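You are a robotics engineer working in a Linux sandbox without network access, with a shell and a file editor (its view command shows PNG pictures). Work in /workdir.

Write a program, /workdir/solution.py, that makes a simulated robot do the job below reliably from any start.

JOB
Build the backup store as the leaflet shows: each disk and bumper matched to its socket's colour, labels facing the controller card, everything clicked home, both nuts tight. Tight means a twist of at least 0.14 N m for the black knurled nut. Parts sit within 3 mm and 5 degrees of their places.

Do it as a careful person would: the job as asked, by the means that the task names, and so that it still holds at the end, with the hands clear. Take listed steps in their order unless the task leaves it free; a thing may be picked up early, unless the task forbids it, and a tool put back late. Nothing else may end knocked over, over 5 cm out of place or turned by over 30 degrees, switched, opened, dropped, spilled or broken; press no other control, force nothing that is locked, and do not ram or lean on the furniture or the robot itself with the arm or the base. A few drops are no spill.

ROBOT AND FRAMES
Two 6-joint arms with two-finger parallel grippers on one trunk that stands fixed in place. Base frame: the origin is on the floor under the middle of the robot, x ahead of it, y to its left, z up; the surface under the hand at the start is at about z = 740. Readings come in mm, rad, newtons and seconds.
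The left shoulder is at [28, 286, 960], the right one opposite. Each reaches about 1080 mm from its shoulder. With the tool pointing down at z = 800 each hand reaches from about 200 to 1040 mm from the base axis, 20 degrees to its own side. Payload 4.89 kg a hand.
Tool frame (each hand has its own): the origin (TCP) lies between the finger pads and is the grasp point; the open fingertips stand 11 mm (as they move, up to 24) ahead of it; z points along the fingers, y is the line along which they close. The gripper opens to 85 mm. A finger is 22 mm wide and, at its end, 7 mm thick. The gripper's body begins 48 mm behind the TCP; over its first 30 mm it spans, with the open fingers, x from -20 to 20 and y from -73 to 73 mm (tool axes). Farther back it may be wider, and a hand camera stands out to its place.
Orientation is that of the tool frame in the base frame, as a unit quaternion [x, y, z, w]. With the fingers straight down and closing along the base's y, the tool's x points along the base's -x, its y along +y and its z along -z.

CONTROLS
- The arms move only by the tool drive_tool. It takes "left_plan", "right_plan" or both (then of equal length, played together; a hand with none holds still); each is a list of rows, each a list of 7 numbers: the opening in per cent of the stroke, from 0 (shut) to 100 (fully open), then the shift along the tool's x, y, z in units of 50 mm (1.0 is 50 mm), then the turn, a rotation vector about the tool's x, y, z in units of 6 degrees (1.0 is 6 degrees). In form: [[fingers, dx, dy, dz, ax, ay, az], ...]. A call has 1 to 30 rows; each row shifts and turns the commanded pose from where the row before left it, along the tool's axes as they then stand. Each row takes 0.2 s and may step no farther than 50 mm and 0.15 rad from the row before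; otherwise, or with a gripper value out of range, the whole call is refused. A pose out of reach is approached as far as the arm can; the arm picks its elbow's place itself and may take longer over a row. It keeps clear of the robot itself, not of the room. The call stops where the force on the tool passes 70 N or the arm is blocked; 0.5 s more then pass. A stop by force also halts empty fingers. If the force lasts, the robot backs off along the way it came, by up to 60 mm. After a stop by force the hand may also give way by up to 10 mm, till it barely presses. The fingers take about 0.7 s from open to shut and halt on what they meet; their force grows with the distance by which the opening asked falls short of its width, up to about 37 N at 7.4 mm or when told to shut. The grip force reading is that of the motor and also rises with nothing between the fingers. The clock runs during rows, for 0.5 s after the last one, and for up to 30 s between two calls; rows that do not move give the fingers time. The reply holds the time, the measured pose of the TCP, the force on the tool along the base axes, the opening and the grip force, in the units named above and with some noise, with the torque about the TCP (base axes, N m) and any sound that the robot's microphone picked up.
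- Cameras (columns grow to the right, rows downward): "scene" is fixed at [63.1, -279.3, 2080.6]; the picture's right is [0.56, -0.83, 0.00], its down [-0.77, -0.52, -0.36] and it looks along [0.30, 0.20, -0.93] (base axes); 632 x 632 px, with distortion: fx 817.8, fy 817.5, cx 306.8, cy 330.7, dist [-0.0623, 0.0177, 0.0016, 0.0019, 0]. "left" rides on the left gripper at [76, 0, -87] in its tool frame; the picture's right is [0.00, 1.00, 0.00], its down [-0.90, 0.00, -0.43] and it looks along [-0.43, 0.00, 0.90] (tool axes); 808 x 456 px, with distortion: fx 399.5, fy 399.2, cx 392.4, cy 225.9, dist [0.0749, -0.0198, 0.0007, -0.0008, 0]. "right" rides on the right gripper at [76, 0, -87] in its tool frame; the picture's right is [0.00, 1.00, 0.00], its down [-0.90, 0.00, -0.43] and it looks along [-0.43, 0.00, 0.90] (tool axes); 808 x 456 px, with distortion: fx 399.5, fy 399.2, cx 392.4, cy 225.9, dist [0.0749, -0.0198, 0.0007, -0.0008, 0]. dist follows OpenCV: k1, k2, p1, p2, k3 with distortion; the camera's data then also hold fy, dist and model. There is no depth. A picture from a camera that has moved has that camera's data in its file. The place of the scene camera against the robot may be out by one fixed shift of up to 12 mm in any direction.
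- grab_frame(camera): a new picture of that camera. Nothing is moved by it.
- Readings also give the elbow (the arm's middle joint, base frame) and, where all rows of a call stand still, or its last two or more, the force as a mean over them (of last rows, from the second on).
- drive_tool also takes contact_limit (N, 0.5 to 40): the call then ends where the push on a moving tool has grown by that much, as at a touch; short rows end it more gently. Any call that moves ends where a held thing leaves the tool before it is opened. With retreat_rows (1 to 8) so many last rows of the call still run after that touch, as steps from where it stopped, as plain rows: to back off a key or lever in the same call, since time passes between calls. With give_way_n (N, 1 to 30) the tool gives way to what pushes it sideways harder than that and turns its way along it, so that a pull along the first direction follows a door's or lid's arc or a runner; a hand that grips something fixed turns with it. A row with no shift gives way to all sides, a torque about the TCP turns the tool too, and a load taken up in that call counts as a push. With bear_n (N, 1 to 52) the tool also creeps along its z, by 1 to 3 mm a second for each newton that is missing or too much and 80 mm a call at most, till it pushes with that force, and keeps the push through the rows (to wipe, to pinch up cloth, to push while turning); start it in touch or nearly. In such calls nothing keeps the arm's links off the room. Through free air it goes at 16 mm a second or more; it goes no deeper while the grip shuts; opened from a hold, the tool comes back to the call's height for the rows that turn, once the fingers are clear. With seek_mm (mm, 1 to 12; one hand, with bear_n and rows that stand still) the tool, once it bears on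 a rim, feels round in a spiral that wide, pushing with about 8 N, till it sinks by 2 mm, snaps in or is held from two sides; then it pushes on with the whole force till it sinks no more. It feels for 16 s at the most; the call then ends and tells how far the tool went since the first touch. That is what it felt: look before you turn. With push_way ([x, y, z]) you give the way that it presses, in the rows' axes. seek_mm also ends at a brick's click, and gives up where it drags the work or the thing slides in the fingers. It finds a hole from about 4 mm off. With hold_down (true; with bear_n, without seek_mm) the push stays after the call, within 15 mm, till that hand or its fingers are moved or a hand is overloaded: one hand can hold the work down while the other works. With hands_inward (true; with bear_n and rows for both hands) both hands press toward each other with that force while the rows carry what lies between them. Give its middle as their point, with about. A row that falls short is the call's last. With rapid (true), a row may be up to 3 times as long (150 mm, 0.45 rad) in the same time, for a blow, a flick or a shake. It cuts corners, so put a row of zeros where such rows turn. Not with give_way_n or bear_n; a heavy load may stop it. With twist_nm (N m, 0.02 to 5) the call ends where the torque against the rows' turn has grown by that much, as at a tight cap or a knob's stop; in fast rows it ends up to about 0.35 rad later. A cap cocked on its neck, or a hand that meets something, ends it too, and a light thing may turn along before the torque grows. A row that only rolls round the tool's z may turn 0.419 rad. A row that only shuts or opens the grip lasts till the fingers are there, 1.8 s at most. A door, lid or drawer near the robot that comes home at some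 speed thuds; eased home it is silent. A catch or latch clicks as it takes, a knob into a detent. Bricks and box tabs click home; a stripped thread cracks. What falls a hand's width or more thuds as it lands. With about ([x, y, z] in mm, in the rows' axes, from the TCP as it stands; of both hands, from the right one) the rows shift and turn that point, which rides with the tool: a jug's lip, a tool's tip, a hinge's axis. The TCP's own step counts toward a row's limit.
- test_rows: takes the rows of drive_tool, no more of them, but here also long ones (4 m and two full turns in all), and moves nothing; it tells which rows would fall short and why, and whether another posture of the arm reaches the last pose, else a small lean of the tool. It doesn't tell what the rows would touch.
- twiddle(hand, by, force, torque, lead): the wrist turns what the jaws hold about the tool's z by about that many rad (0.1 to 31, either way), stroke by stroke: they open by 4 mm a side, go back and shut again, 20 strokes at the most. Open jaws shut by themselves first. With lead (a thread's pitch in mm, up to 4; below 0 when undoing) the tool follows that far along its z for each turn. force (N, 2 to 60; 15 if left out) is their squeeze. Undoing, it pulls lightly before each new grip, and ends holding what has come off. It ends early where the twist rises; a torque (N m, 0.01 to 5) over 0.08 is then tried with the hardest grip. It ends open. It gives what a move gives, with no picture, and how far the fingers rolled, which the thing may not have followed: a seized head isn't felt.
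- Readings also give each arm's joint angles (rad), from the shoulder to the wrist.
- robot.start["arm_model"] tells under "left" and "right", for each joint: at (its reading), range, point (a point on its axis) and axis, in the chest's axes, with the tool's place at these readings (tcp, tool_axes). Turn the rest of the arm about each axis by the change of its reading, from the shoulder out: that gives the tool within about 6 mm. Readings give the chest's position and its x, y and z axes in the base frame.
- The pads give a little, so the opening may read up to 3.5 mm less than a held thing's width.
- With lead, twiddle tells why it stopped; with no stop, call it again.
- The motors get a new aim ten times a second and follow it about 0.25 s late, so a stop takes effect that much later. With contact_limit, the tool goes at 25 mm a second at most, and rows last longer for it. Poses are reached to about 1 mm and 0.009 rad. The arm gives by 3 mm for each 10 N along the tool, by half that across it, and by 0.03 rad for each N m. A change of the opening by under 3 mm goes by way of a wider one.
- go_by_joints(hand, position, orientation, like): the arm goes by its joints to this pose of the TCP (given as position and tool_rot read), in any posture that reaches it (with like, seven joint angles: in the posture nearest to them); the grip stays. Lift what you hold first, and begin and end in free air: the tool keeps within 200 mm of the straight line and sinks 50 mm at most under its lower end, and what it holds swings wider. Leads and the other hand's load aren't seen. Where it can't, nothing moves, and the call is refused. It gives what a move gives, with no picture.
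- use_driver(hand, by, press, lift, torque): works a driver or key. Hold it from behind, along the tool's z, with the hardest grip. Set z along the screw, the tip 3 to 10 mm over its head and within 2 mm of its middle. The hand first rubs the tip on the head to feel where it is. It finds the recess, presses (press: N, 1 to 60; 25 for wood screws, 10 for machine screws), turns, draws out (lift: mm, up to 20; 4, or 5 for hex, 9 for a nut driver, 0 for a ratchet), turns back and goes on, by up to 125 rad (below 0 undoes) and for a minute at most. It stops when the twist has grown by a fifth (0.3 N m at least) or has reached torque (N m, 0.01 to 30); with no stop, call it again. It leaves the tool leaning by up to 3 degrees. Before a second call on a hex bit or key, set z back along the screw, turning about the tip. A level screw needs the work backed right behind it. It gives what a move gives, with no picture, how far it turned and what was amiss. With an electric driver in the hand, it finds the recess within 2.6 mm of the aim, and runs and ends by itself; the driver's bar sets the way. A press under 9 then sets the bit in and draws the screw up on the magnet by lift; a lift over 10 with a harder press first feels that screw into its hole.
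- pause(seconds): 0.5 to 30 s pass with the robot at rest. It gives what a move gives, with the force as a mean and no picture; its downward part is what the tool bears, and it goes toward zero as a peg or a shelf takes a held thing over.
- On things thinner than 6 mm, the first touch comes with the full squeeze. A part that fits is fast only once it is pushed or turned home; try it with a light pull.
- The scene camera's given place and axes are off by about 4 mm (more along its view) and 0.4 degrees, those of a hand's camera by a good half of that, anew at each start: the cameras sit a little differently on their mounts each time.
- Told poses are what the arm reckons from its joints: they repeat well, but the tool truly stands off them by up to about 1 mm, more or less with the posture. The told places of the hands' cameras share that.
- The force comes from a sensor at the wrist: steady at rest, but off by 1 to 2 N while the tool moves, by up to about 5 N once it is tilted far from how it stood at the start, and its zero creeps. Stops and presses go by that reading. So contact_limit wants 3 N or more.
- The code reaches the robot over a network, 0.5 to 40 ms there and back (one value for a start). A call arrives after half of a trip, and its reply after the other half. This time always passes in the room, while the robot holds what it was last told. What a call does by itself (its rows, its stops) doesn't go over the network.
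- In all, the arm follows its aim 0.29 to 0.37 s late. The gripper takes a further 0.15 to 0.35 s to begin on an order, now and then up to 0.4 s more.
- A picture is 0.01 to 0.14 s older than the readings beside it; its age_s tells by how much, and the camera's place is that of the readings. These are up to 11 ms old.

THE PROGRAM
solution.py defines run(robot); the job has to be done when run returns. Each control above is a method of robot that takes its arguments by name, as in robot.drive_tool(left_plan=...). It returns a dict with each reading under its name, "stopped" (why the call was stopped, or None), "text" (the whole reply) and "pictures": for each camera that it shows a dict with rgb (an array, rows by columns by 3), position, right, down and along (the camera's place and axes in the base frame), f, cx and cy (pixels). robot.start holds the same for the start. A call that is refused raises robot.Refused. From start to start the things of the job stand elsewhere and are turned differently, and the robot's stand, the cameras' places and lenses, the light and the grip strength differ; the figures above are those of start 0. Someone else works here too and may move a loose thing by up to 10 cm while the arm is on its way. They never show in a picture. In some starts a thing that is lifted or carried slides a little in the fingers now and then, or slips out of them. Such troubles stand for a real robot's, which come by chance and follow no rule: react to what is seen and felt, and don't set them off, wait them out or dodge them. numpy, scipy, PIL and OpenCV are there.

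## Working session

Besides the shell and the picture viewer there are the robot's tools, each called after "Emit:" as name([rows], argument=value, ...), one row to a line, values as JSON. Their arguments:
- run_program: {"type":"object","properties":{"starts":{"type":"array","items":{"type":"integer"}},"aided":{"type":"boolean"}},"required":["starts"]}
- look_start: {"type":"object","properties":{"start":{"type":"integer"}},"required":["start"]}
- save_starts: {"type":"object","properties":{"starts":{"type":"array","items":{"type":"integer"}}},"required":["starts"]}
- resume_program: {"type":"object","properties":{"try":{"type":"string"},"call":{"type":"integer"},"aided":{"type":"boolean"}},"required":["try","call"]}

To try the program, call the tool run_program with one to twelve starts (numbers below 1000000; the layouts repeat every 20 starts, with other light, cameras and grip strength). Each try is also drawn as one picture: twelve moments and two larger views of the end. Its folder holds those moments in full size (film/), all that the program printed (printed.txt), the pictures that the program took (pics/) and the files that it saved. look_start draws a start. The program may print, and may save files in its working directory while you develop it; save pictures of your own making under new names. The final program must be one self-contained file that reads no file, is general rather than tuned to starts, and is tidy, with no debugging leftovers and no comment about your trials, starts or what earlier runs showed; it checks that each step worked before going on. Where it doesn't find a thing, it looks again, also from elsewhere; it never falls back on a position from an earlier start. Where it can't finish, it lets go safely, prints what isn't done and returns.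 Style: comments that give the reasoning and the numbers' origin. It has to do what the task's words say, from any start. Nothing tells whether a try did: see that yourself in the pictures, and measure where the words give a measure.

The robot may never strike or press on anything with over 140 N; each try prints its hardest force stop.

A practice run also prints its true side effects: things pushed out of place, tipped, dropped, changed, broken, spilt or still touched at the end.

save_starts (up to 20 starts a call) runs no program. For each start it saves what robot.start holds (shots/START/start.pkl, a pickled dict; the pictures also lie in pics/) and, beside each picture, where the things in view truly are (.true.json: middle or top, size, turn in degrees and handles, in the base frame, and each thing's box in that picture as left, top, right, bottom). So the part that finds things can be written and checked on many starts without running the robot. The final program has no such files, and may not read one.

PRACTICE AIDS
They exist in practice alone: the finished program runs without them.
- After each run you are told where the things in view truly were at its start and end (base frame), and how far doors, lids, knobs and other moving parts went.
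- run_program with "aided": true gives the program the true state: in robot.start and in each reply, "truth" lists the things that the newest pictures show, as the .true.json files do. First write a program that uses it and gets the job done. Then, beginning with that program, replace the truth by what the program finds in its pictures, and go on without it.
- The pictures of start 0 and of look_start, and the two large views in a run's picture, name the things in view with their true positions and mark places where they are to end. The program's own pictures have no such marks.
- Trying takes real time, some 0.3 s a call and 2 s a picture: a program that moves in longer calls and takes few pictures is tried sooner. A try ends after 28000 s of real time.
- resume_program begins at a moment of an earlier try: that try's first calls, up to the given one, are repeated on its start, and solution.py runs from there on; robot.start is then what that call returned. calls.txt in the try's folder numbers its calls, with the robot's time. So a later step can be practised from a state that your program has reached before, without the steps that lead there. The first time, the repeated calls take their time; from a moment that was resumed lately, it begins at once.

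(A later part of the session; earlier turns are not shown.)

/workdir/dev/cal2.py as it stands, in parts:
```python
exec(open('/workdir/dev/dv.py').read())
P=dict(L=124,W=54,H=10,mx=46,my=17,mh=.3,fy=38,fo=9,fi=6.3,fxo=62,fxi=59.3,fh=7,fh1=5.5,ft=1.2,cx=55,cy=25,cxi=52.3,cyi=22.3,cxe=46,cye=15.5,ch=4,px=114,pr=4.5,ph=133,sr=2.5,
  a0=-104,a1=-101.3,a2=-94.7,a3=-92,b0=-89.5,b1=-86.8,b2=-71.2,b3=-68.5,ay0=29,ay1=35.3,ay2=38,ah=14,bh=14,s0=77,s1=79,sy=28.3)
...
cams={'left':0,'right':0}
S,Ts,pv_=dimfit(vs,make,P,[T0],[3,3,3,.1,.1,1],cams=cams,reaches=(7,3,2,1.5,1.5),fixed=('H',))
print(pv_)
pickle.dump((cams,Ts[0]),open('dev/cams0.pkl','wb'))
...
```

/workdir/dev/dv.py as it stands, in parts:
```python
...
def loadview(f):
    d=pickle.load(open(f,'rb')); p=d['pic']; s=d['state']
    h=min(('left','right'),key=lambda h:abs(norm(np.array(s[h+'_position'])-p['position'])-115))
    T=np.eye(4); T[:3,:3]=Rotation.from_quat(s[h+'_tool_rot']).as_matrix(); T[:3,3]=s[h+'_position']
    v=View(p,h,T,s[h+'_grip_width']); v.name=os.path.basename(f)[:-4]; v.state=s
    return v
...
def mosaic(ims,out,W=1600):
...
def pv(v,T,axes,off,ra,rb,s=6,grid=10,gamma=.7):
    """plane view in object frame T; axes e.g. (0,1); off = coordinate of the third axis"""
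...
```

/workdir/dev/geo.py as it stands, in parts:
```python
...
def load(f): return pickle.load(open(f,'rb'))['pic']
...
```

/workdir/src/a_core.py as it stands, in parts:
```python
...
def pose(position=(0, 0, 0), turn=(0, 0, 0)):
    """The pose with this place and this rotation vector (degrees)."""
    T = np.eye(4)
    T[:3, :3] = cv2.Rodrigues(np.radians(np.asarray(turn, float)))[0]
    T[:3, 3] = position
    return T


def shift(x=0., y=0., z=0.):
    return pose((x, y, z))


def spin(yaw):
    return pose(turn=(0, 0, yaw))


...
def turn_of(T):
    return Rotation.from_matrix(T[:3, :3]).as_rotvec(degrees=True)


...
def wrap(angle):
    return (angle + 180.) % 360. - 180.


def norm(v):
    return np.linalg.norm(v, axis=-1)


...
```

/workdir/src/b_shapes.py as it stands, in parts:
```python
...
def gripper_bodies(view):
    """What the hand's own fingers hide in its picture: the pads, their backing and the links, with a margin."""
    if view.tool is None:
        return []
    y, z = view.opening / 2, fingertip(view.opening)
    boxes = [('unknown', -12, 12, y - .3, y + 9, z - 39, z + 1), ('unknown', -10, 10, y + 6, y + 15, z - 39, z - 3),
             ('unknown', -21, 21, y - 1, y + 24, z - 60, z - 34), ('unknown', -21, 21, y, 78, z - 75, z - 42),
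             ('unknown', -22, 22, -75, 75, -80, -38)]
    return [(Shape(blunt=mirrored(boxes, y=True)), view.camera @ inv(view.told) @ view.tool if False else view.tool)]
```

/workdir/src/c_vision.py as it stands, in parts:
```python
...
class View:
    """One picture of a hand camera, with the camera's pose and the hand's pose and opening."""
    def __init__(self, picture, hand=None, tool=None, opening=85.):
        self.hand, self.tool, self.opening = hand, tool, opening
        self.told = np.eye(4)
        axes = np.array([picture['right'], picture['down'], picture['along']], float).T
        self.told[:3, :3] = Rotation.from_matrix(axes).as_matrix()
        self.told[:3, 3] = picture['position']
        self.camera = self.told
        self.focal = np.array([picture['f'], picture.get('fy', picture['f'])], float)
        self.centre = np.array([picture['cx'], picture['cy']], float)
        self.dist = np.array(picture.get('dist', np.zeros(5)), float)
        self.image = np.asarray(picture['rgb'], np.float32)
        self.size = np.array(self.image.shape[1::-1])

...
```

View /workdir/v/a.png

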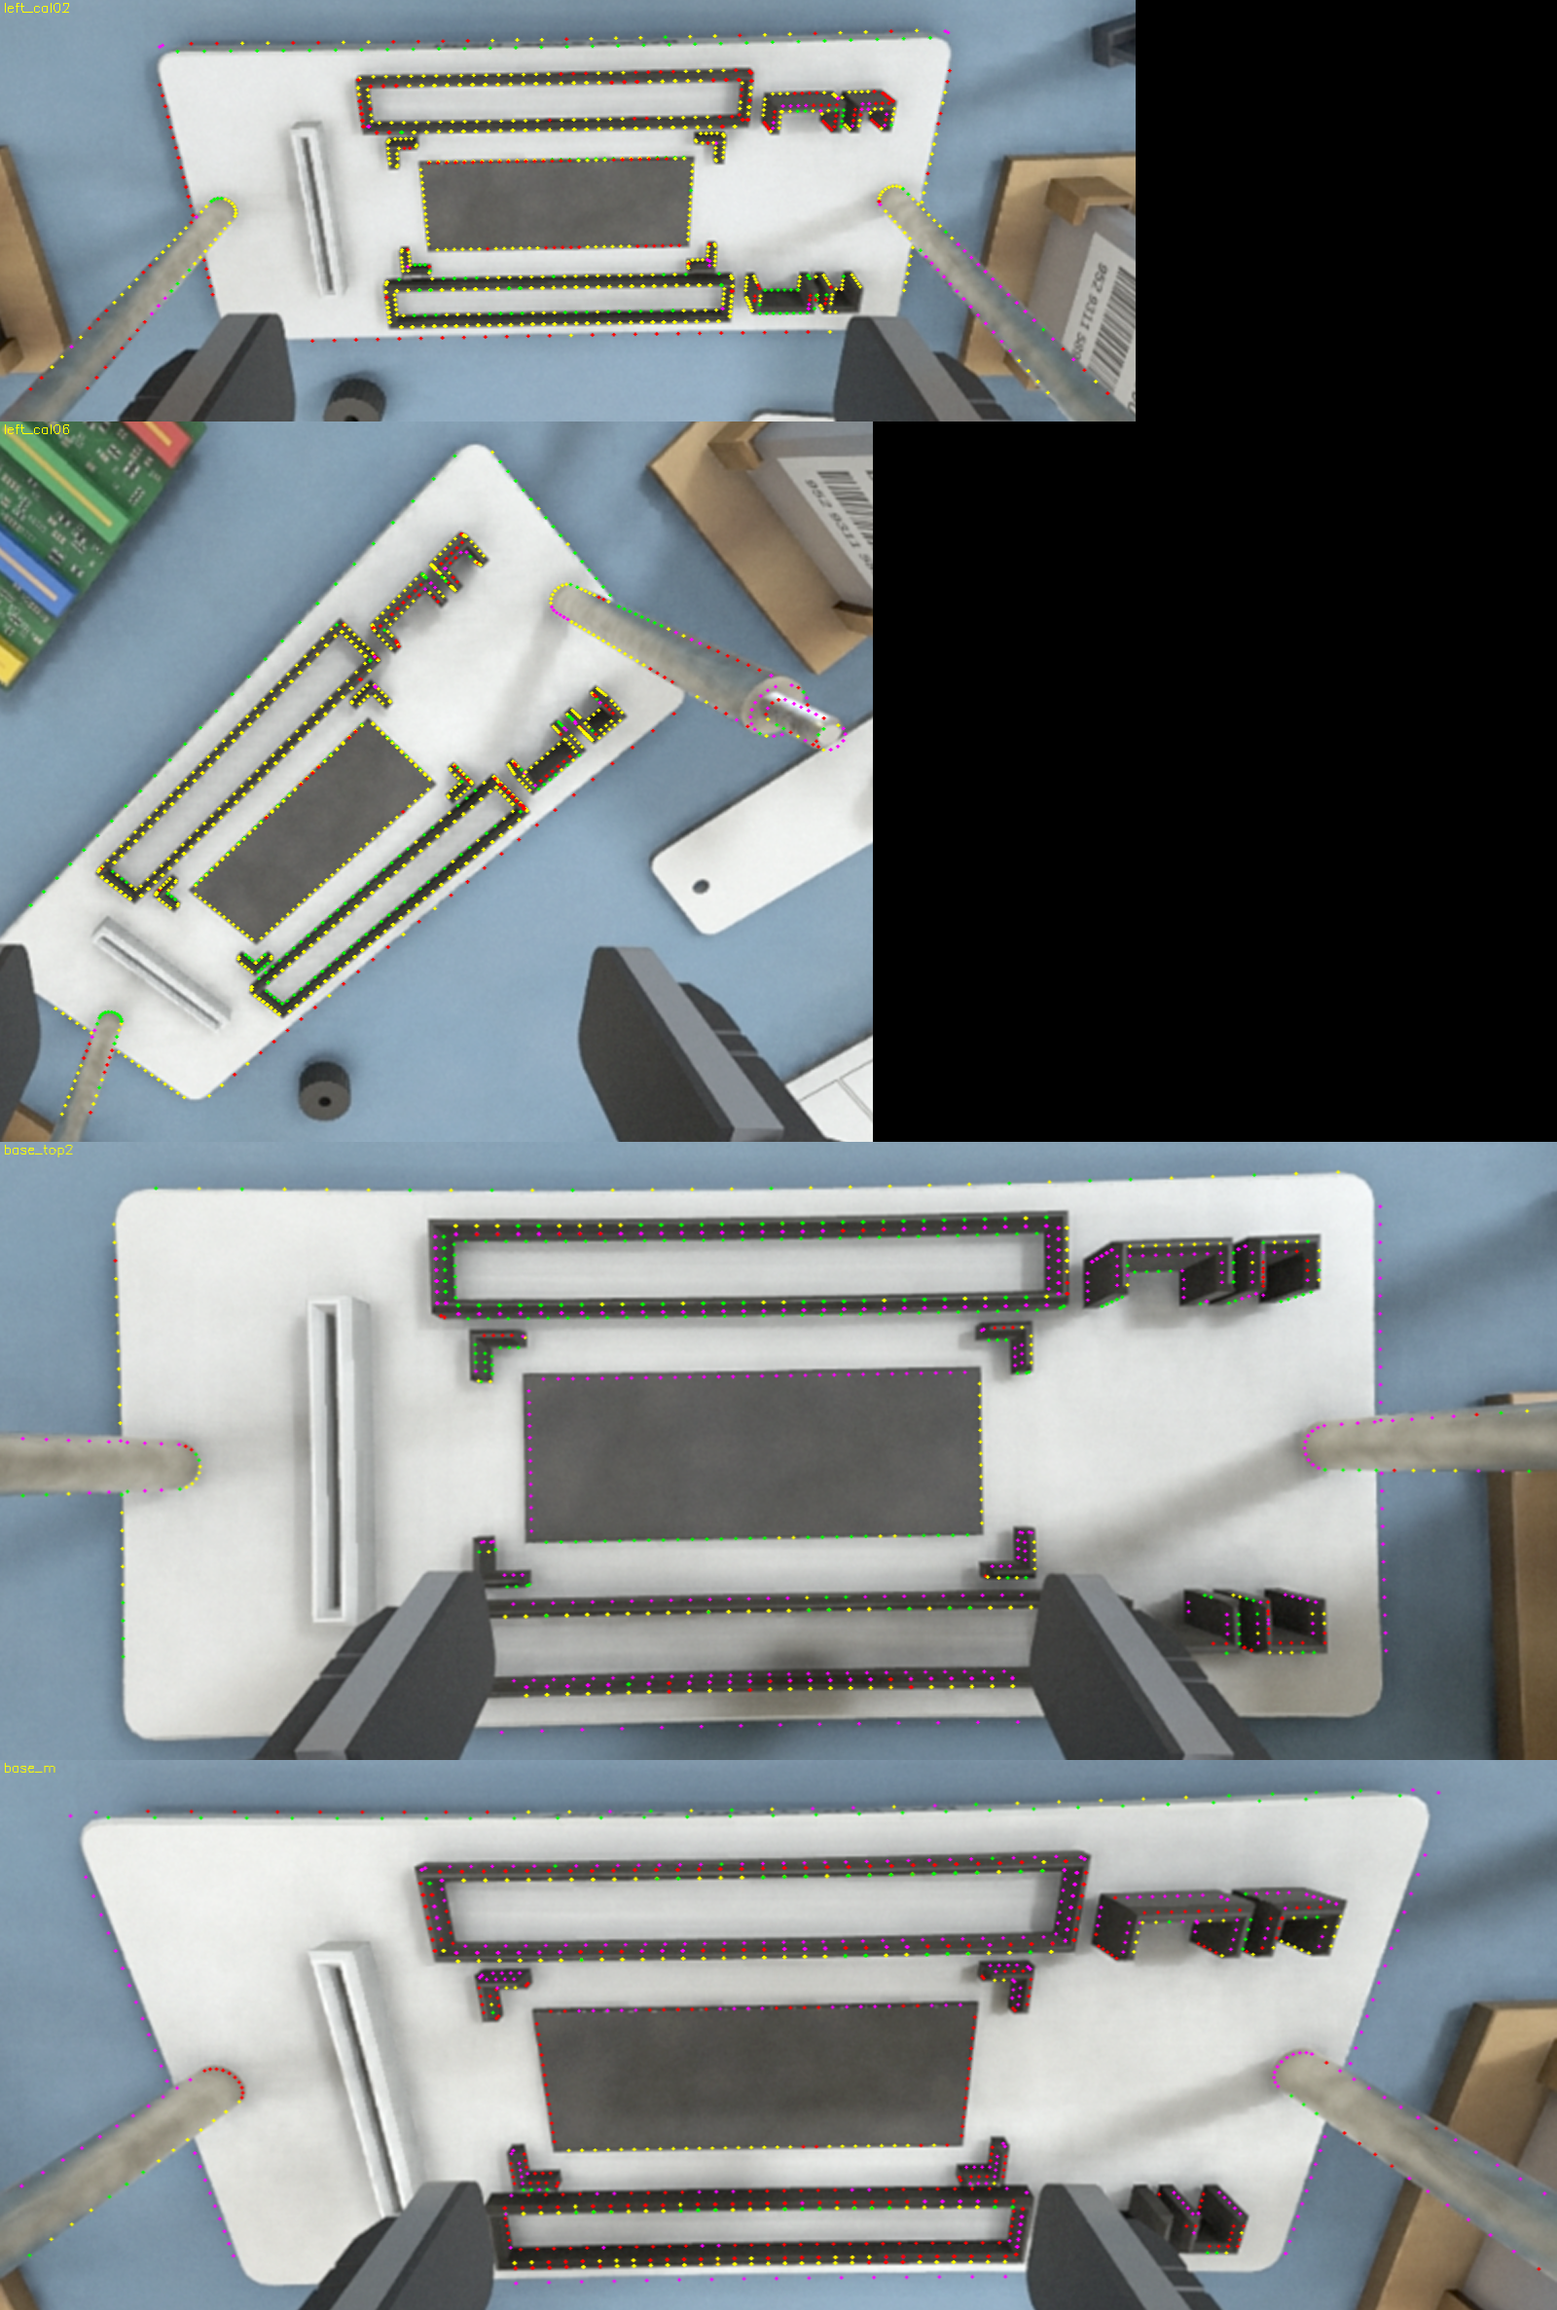

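```bash
cd /workdir; cat > dev/t1.py <<'EOF'
exec(open('/workdir/dev/dv.py').read())
v=loadview('runs/003_start0/base_top2.pkl')
print(v.image[215:225,264:280,1].mean(0)); print(v.image[215:225,500:516,1].mean(0))
print(v.image[168:184,390:400,1].mean(1)); print(v.image[255:270,390:400,1].mean(1))
print(v.image[215:217,52:68,1].mean(0),v.image[120:122,52:68,1].mean(0))
v=loadview('runs/004_start0/left_cal00.pkl')
print(v.image[222:226,340:356,1].mean(0)); print(v.image[222:226,430:446,1].mean(0))
EOF
python3 dev/t1.py
python3 - <<'EOF'
s=open('/workdir/dev/cal2.py').read()
s=s.replace("reaches=(7,3,2,1.5,1.5),fixed=('H',))","reaches=(7,3,2,2,1.5),fixed=('H',),perview=(1,1,1,.03,.03,.03),bias=BIAS)").replace("print(pv_)","print(pv_[:,:3].T)").replace("P=dict(L","BIAS=int(sys.argv[1])\nP=dict(L")
open('/workdir/dev/cal2.py','w').write(s)
EOF
export OMP_NUM_THREADS=1; python3 dev/cal2.py 0 > /tmp/o0 & python3 dev/cal2.py 1 > /tmp/o1; wait; cat /tmp/o0 /tmp/o1
```

```text
[219.5 217.1 215.4 211.2 203.  190.9 172.5  99.3  68.3  70.7  71.   71.   71.3  71.1  71.   71. ]
[ 68.8  69.9  69.5  69.5  69.9  70.1  67.9  97.2 177.7 214.3 214.  212.2 212.9 215.3 216.4 216.7]
[205.4 201.9 200.  196.5 194.4 193.3 193.6 169.6  78.3  58.8  64.4  64.7  64.5  65.4  64.8  64.5]
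[ 64.5  64.6  64.4  65.9  66.5  65.3  60.3  90.6 158.  174.4 180.  185.8 192.9 202.4 205.8]
[143.5 143.5 144.5 145.  145.5 145.5 146.5 147.  148.  150.  152.5 152.  148.5 146.  146.  145.5] [122.5 119.  113.5 109.5 106.5  99.5  96.5 100.5 148.  211.  224.5 224.  224.5 224.5 222.5 221.5]
[243.75 241.25 234.75 229.   228.25 203.75 119.    75.5   76.75  79.75  80.25  81.5   81.75  82.    81.    80.75]
[ 81.    82.75  83.5   83.5   82.25  79.75  78.    81.25 147.5  243.5  247.   243.75 244.25 245.5  247.5  247.75]
rms 0.27 inl 0.97 n 36103 bias 0.00
L=124.87(0.04)  W=54.46(0.02)  H=10.00(0.00)  mx=46.50(0.02)  my=17.18(0.01)  mh=1.26(0.03)  fy=37.76(0.01)  fo=9.20(0.01)  fi=6.41(0.01)  fxo=62.70(0.02)  fxi=59.93(0.02)  fh=5.05(0.02)  fh1=5.07(0.02)  ft=2.85(0.01)  cx=55.88(0.02)  cy=25.62(0.02)  cxi=53.02(0.02)  cyi=22.68(0.02)  cxe=46.01(0.02)  cye=15.69(0.02)  ch=4.20(0.03)  px=115.21(0.04)  pr=4.92(0.01)  ph=130.80(0.04)  sr=1.47(0.02)  a0=-105.41(0.04)  a1=-102.51(0.04)  a2=-95.60(0.04)  a3=-92.65(0.04)  b0=-89.82(0.03)  b1=-86.87(0.04)  b2=-70.75(0.04)  b3=-67.88(0.03)  ay0=28.81(0.01)  ay1=35.79(0.02)  ay2=38.72(0.02)  ah=12.38(0.03)  bh=12.36(0.03)  s0=77.00(2.00)  s1=79.00(2.00)  sy=28.30(2.00)
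pose [484.65 -30.59 741.87] [  0.07  -0.03 -88.92]
left [-0.59  2.03 -3.86 -0.1   0.05 -0.21]
right [-0.38 -1.08 -0.63 -0.28 -0.09  0.15]
[[-0.66 -0.27 -0.53 -0.68 -0.59  0.06  0.12  0.01  0.25  0.23  0.27  0.74  0.13  0.26  0.24  0.17  0.12 -0.63 -0.59 -0.44  0.38 -0.37  0.01 -2.84  1.02  1.79  1.71]
 [-0.39 -0.24 -0.31 -0.04  0.62 -0.16 -0.02 -0.19  0.68  0.42 -0.11  0.29 -0.22 -0.31 -0.07 -0.02 -0.23 -0.4  -0.1   0.25  0.12  0.1  -0.93  0.21 -0.16  0.57  0.78]
 [-1.84  0.22  0.02  0.04 -0.03 -0.12  0.27  0.   -0.12 -0.23 -0.62 -0.36 -0.55 -0.59 -0.13 -0.4  -0.47 -0.76  1.16  1.05  0.31 -0.05  0.3  -0.33  3.65 -0.78 -0.15]]
rms 0.29 inl 0.95 n 26812 bias 0.82
L=125.70(0.04)  W=55.17(0.02)  H=10.00(0.00)  mx=46.04(0.02)  my=16.65(0.01)  mh=1.01(0.03)  fy=37.82(0.01)  fo=8.57(0.01)  fi=7.04(0.01)  fxo=62.21(0.02)  fxi=60.61(0.03)  fh=5.04(0.03)  fh1=5.07(0.02)  ft=1.59(0.02)  cx=55.47(0.03)  cy=25.08(0.02)  cxi=53.67(0.03)  cyi=23.31(0.02)  cxe=46.54(0.04)  cye=16.27(0.03)  ch=4.03(0.05)  px=115.47(0.04)  pr=4.48(0.01)  ph=133.01(0.07)  sr=1.81(0.02)  a0=-105.22(0.04)  a1=-103.19(0.05)  a2=-95.22(0.05)  a3=-93.30(0.04)  b0=-89.61(0.04)  b1=-87.57(0.04)  b2=-70.36(0.04)  b3=-68.47(0.03)  ay0=29.28(0.02)  ay1=36.47(0.02)  ay2=38.24(0.02)  ah=12.19(0.05)  bh=12.52(0.05)  s0=77.00(2.00)  s1=79.00(2.00)  sy=28.30(2.00)
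pose [484.71 -30.51 742.38] [  0.07   0.03 -88.99]
left [-0.44  1.96 -4.69 -0.15  0.03 -0.14]
right [-0.46 -1.05 -1.64 -0.31 -0.11  0.23]
[[-0.61 -0.29 -0.41 -0.66 -0.61  0.12 -0.05 -0.06 -0.07  0.43  0.57  0.89  0.55  0.45  0.35  0.41  0.44 -0.66 -0.9  -0.38  0.3  -0.19  0.04 -2.71 -1.25  1.88  2.32]
 [-0.22 -0.19 -0.26  0.04  0.41  0.07 -0.07 -0.15  0.87  0.59 -0.08  0.17 -0.43 -0.18 -0.16  0.03 -0.33 -0.23 -0.6  -0.4   0.2   0.07 -1.72 -0.11  0.32  0.91  1.56]
 [-1.1   0.24 -0.06 -0.04  0.14 -0.23  0.43 -0.2  -0.41 -0.03 -0.39 -0.25 -0.2  -0.46  0.21 -0.26 -0.44 -0.77  0.74  1.16  0.35 -0.03 -0.09  0.37  1.27 -0.58 -0.1 ]]
```

```bash
cd /workdir; cat >> dev/dv.py <<'EOF'
MOUNT_=np.eye(4); MOUNT_[:3,:3]=np.array([[0,1,0],[-.90259,0,-.43051],[-.43051,0,.90259]]).T; MOUNT_[:3,3]=[76,0,-87]
def toolmode(v):
    v.tool[:3,:3]=v.told[:3,:3]@MOUNT_[:3,:3].T; v.told=v.tool@MOUNT_; v.camera=v.told; return v
def shotview(i,h):
    s=pickle.load(open(f'/workdir/shots/{i}/start.pkl','rb'))
    T=np.eye(4); T[:3,:3]=Rotation.from_quat(s[h+'_tool_rot']).as_matrix(); T[:3,3]=s[h+'_position']
    v=View(s['pictures'][h],h,T,s[h+'_grip_width']); v.name=f'{i}{h}'; return toolmode(v)
EOF
cat > dev/t2.py <<'EOF'
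exec(open('/workdir/dev/dv.py').read())
ims=[]
for i,h in ((0,'left'),(3,'right'),(5,'left'),(8,'right'),(13,'left'),(18,'right')):
    v=shotview(i,h); im=v.image[265:456,150:290]; ims.append(cv2.resize((255*(im/255)**.55).astype('u1')[:,:,::-1],None,fx=1.9,fy=1.9,interpolation=cv2.INTER_CUBIC))
v=toolmode(loadview('runs/004_start0/left_grip100.pkl')); v.camera=v.told@pose([-.4,2,-2],[-.17,0,-.2])
ims.append(pv(v,v.tool,(1,2),11,(35,65),(-35,20),7,5,.5)); ims.append(pv(v,v.tool,(1,2),11,(-65,-35),(-35,20),7,5,.5)); ims.append(pv(v,v.tool,(0,2),42.6,(-20,20),(-35,20),7,5,.5))
v=toolmode(loadview('runs/004_start0/left_grip020.pkl')); v.camera=v.told@pose([-.4,2,-2],[-.17,0,-.2])
ims.append(pv(v,v.tool,(1,2),11,(-30,30),(-25,30),7,5,.5))
mosaic(ims,'v/a.png')
EOF
python3 dev/t2.py
```

```text
(no output)
```

View /workdir/v/a.png

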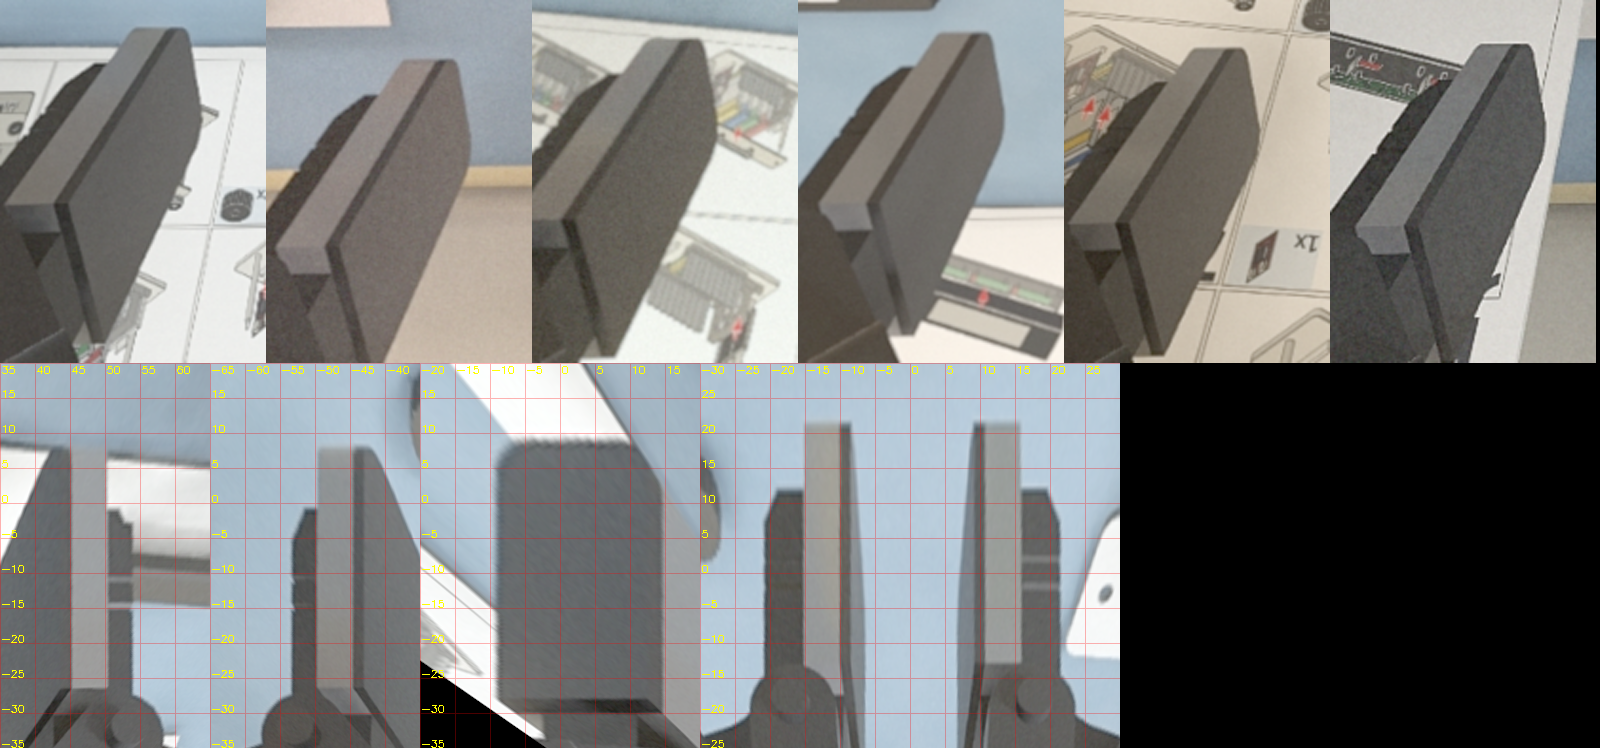

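```bash
cd /workdir; cat >> dev/dv.py <<'EOF'
FIX0={'left':pose([-.3,1.9,-1.9],[-.14,0,-.2]),'right':pose([-.1,-1.,1.3],[-.3,-.1,.2])}
def lv(n,run='runs/003_start0/'):
    v=loadview(run+n+'.pkl'); v.camera=v.told@FIX0[v.hand]; return v
EOF
cat > dev/t3.py <<'EOF'
exec(open('/workdir/dev/dv.py').read())
P=lambda x,y,z,a:shift(x,y,z)@spin(a)
ims=[]
T=P(354,-13,750,-87)
ims+=[pv(lv('bp_top'),T,(0,1),9,(-60,60),(-28,28),6.5,5),pv(lv('bp_top'),T,(0,1),1.6,(-60,60),(-28,28),6.5,5)]
ims+=[pv(lv('bp_obl'),T,(0,2),-21,(-60,60),(-14,14),6.5,5)]
T=P(346,228,740,-103)
ims+=[pv(lv('wall_top'),T,(0,1),62,(-62,60),(-14,14),6.5,5,.5),pv(lv('wall_obl'),T,(0,2),-6,(-62,60),(-4,68),6.5,5,.5)]
T=P(513,-353,746,-90)
ims+=[pv(lv('rack_front'),T,(1,2),-2.4,(-35,35),(-4,86),5,5),pv(lv('rack_top'),T,(0,1),80,(-15,15),(-35,35),6.5,5)]
T=P(513,-295,746,-90)
ims+=[pv(lv('rack_back'),T,(1,2),-3,(-40,40),(30,92),5,5),pv(lv('rack_top'),T,(0,1),88,(-10,10),(-38,38),6,5)]
T=P(513,-241,746,-90)
ims+=[pv(lv('rack_back'),T,(1,2),-7.5,(-40,40),(-5,75),5,5,.5),pv(lv('rack_obl'),T,(1,2),7.5,(-40,40),(-5,75),5,5,.5)]
mosaic(ims,'v/a.png')
ims=[]
T=P(516,148,746,-88)
ims+=[pv(lv('disk_front'),T,(1,2),5,(-40,40),(-5,105),5,5)]
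T=P(512,273,746,-88)
ims+=[pv(lv('disk_back'),T,(1,2),-5,(-40,40),(-5,105),5,5),pv(lv('disk_top'),P(513.7,211,746,-88),(0,1),100,(-75,75),(-42,42),5,5)]
T=P(613,171,740,86)
ims+=[pv(lv('bar_top'),T,(0,1),3,(-130,130),(-26,26),6,10),pv(lv('disk_obl'),T,(0,2),5,(-60,60),(-4,30),6,5),pv(lv('bar_top'),T,(0,1),26,(-60,60),(-14,14),6,5)]
mosaic(ims,'v/b.png')
EOF
python3 dev/t3.py
```

```text
(no output)
```

View /workdir/v/a.png

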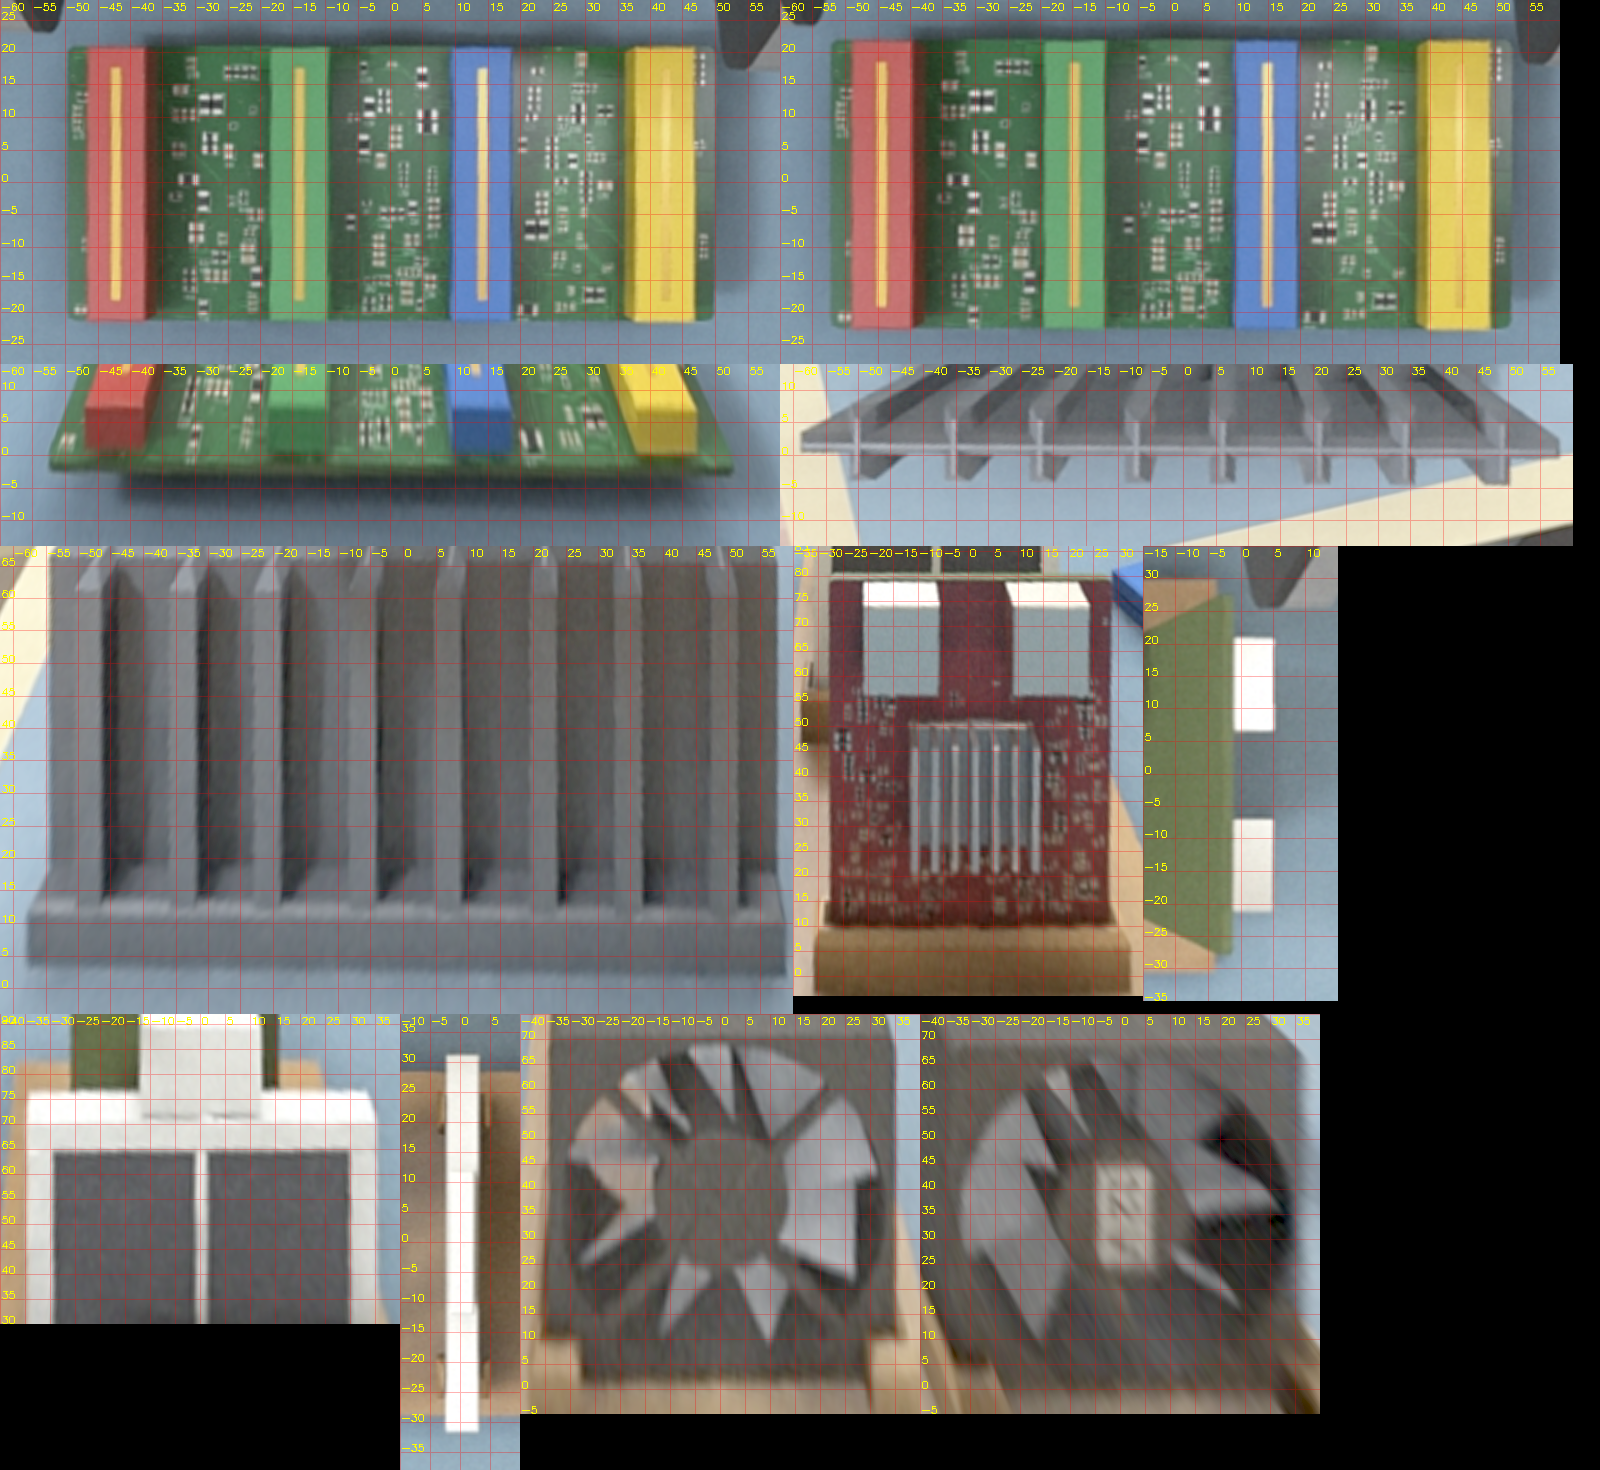

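View /workdir/v/b.png

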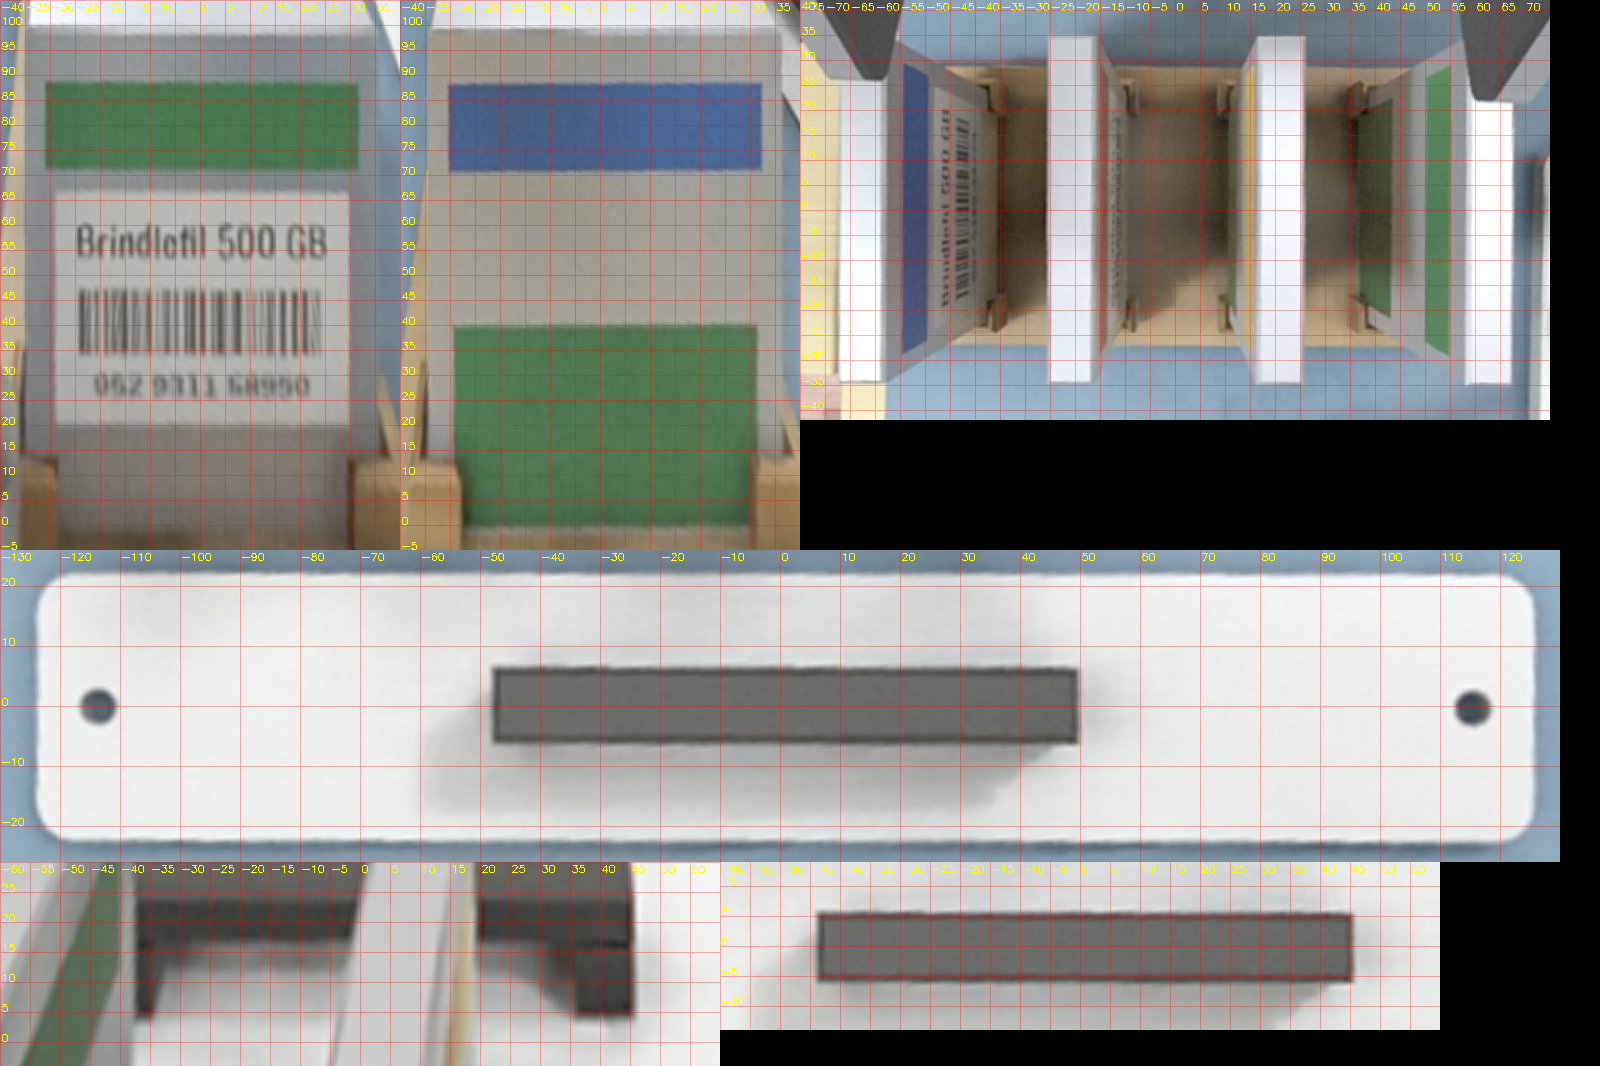

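```bash
cd /workdir; cat > dev/t4.py <<'EOF'
exec(open('/workdir/dev/dv.py').read())
ims=[cv2.resize(shotview(i,h).image.astype('u1')[:,:,::-1],None,fx=.245,fy=.245,interpolation=cv2.INTER_AREA) for i in range(20) for h in ('left','right')]
mosaic(ims,'v/a.png')
EOF
python3 dev/t4.py
```

```text
(no output)
```

View /workdir/v/a.png

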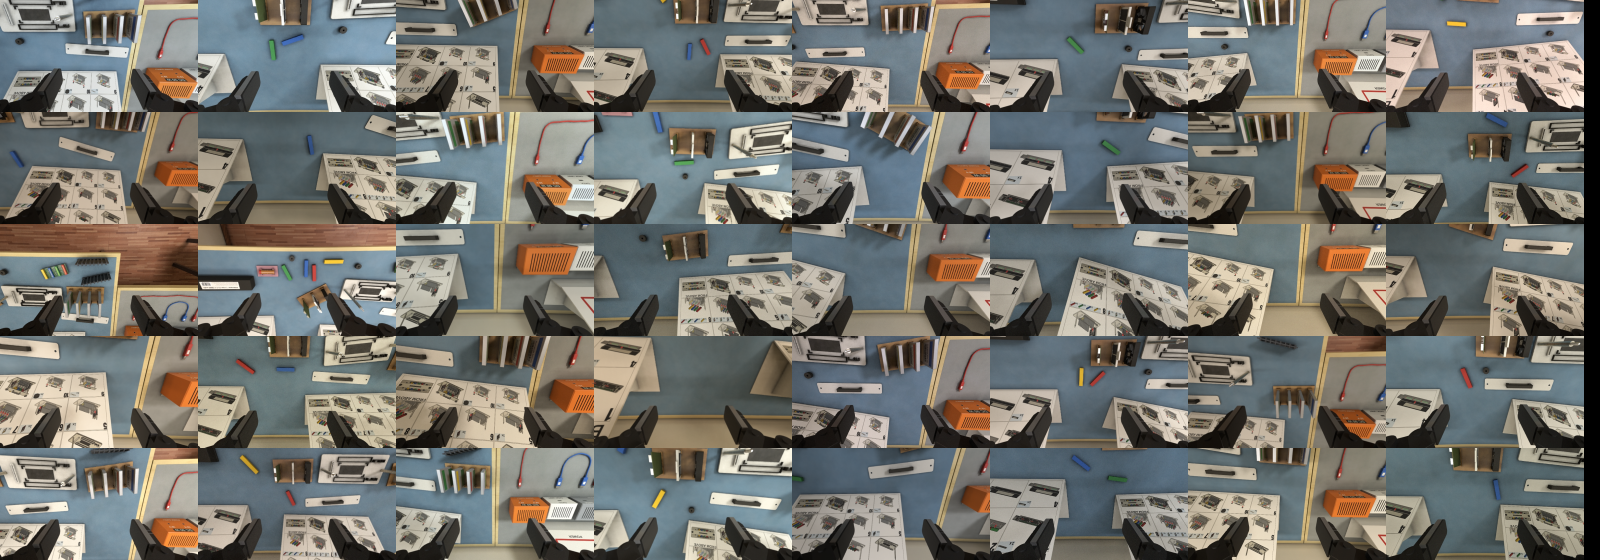

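```bash
cd /workdir/src && cat > f_hand.py <<'EOF'


# ------------------------------------------------------------------ the arms

STROKE = 85.                                    # mm between the pads at 100 per cent
DOWN = pose(turn=(0, 180, 0))                   # fingers down, closing along y, the camera toward the robot
MOUNT = pose((76, 0, -87), (0, -25.5, 0)) @ spin(90)        # the camera in the tool's frame, as drawn
ROW_MM, ROW_DEG = 45., 8.                       # a row may step 50 mm and 0.15 rad
WRIST_LIMIT = 168.                              # the last joint turns 175 degrees either way


class Trouble(Exception):
    """A step did not work; the text says how."""


def heading(tool):
    """The tool's turn about the vertical, 0 with the camera toward the robot."""
    return np.degrees(np.arctan2(-tool[0, 1], tool[1, 1]))


class Hand:
    """One arm: its latest readings, its moves and its camera."""

    def __init__(self, robot, name):
        self.robot, self.name = robot, name
        self.side = 1 if name == 'left' else -1
        self.shoulder = np.array(robot.start['arm_model'][name]['point'][0][:2], float)
        self.mount = MOUNT
        self.aim = STROKE
        self.sounds = []
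        self.note(robot.start)

    def note(self, reply):
        self.reply, self.stopped = reply, reply['stopped']
        self.tool = np.eye(4)
        self.tool[:3, :3] = Rotation.from_quat(reply[self.name + '_tool_rot']).as_matrix()
        self.tool[:3, 3] = reply[self.name + '_position']
        self.force = np.array(reply.get(self.name + '_mean force', reply[self.name + '_force']), float)
        self.opening = reply[self.name + '_grip_width']
        self.squeeze = reply[self.name + '_finger_force']
        self.joints = np.degrees(reply[self.name + '_joint angles'])

    @property
    def position(self):
        return self.tool[:3, 3].copy()

    def pan(self, tool):
        """The shoulder's angle for this pose: the arm's plane passes 134 mm beside the wrist (arm_model)."""
        x, y = tool[:2, 3] - 242. * tool[:2, 2] - self.shoulder
        return np.degrees(np.arctan2(-self.side * y, x) - np.arcsin(min(1., 134. / np.hypot(x, y))))

    def wrist(self, tool):
        """The last joint's angle for this pose."""
        return wrap(self.pan(tool) + self.side * heading(tool))

    def path(self, start, end, speed):
        """Poses from start to end, a row apart, easing in and out and turning the way the wrist allows."""
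        yaws = [self.side * (self.wrist(T) - self.pan(T)) for T in (start, end)]
        leans = [spin(-yaw) @ T for yaw, T in zip(yaws, (start, end))]
        lean = turn_of(inv(leans[0]) @ leans[1])
        rows = max(norm(end[:3, 3] - start[:3, 3]) / speed, (abs(yaws[1] - yaws[0]) + norm(lean)) / ROW_DEG)
        steps = np.ones(max(int(np.ceil(rows)), 1))
        if len(steps) > 1:
            steps = np.r_[.5, steps[1:], .5]
        poses = []
        for s in np.cumsum(steps) / steps.sum():
            T = spin(yaws[0] + s * (yaws[1] - yaws[0])) @ leans[0] @ pose(turn=s * lean)
            T[:3, 3] = start[:3, 3] + s * (end[:3, 3] - start[:3, 3])
            poses.append(T)
        return poses

    def drive(self, poses, **options):
        """Run through these poses, a row each. False if the robot stopped short."""
        rows, before = [], self.tool
        for T in poses:
            step, before = inv(before) @ T, T
            rows.append([float(v) for v in (100 * self.aim / STROKE, *step[:3, 3] / 50, *turn_of(step) / 6)])
        for k in range(0, len(rows), 30):
            self.note(self.robot.drive_tool(**{self.name + '_plan': rows[k:k + 30]}, **options))
            if self.stopped:
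                return False
        return True

    def move(self, *targets, speed=ROW_MM, rest=1, **options):
        """Go straight from target to target; still rows let the lagging arm round no corner and come to rest."""
        poses = [self.tool]
        for T in targets:
            poses += self.path(poses[-1], T, speed) + [T] * rest
        return self.drive(poses[1:], **options)

    def grip(self, opening):
        self.aim = float(np.clip(opening, 0, STROKE))
        self.drive([self.tool])

    def look(self):
        view = View(self.robot.grab_frame(camera=self.name)['pictures'][self.name], self.name, None, self.opening)
        # The camera's axes are told to more digits than the tool's; its place is taken from the tool's.
        self.tool[:3, :3] = view.told[:3, :3] @ MOUNT[:3, :3].T
        view.tool = self.tool.copy()
        view.camera = view.tool @ self.mount
        return view


def viewpoint(target, distance, yaw=0., lean=25.5):
    """The tool's pose that has the camera this far from the target, its axis leaning this much from the vertical."""
    tool = spin(yaw) @ pose(turn=(0, 25.5 - lean, 0)) @ DOWN
    camera = tool @ MOUNT
    return shift(*(np.asarray(target, float) - distance * camera[:3, 2] - camera[:3, 3])) @ tool
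EOF
cd ../dev; cat > rec.py <<'EOF'


# ---- development only: log and save what the hands see
import pickle as _pk, time as _time
_look, _note = Hand.look, Hand.note
_N = [0]
TAG = ['']
def _saving_look(self):
    v = _look(self); _N[0] += 1; v.name = '%03d_%s_%s' % (_N[0], self.name[0], TAG[0])
    _pk.dump(dict(rgb=v.raw, told=v.told, tool=v.tool, camera=v.camera, hand=v.hand, opening=v.opening, focal=v.focal, centre=v.centre, dist=v.dist), open(v.name + '.view', 'wb'))
    return v
Hand.look = _saving_look
def _logging_note(self, reply):
    _note(self, reply)
    extra = [l for l in reply['text'].split('\n') if not l.startswith(('left', 'right', 'chest', 'time'))]
    print('   %6.1f %s p %s hd %.1f F %s M %s w %.1f sq %.0f %s' % (reply['time'], self.name[0], self.tool[:3, 3].round(1), heading(self.tool), self.force.round(1), reply[self.name + '_moment'], self.opening, self.squeeze, ' | '.join(extra)))
Hand.note = _logging_note
np.set_printoptions(precision=2, suppress=True, linewidth=200)
EOF
python3 - <<'EOF'
s=open('/workdir/src/c_vision.py').read()
s=s.replace("        self.image = np.asarray(picture['rgb'], np.float32)\n","        self.raw = np.asarray(picture['rgb'])\n        self.image = self.raw.astype(np.float32)\n")
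open('/workdir/src/c_vision.py','w').write(s)
s=open('/workdir/src/b_shapes.py').read()
s=s.replace("view.camera @ inv(view.told) @ view.tool if False else view.tool","view.tool")
open('/workdir/src/b_shapes.py','w').write(s)
EOF
cat > e4.py <<'EOF'

def run(robot):
    L, R = Hand(robot, 'left'), Hand(robot, 'right')
    for h in (L, R):
        h.move(shift(0, 0, 1130 - h.position[2]) @ h.tool)
        TAG[0] = 'wide'
        h.move(viewpoint((520, h.side * 230 - 30, 740), 510, 0, 12)); h.look()
    truth = robot.grab_frame(camera='scene')['truth'] + robot.start['truth']
    _pk.dump(truth, open('truth.pk', 'wb'))
    b = [t for t in truth if t['name'] == 'drive store base'][0]
    B = np.array([*b['centre'][:2], 745.])
    for h in (L, R):
        TAG[0] = 'side'
        h.move(viewpoint(B + (30, h.side * 320, 0), 400, 0, 12)); h.look()
        h.move(viewpoint(B + (0, h.side * 190, 0), 400, 0, 25)); h.look()
        TAG[0] = 'cal'
        for yaw, lean in ((h.side * 70, 25), (0, 15), (-h.side * 70, 25)):
            T = viewpoint(B, 300, yaw, lean); h.move(T); h.look()
        for k in range(2):
            e = inv(T) @ h.tool; print('err', e[:3, 3], turn_of(e)); h.move(T)
        e = inv(T) @ h.tool; print('err', e[:3, 3], turn_of(e))
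        h.move(shift(400, h.side * 480, 1130) @ DOWN)
EOF
cat ../src/[a-f]*.py rec.py e4.py > ../solution.py; python3 -c "
exec(open('../solution.py').read()); print(MOUNT, viewpoint((500,0,740),400,0,0))"
```

```text
[[  0.    -0.9   -0.43  76.  ]
 [  1.     0.     0.     0.  ]
 [  0.    -0.43   0.9  -87.  ]
 [  0.     0.     0.     1.  ]] [[  -0.9     0.     -0.43  531.14]
 [   0.      1.      0.      0.  ]
 [   0.43    0.     -0.9  1028.76]
 [   0.      0.      0.      1.  ]]
```

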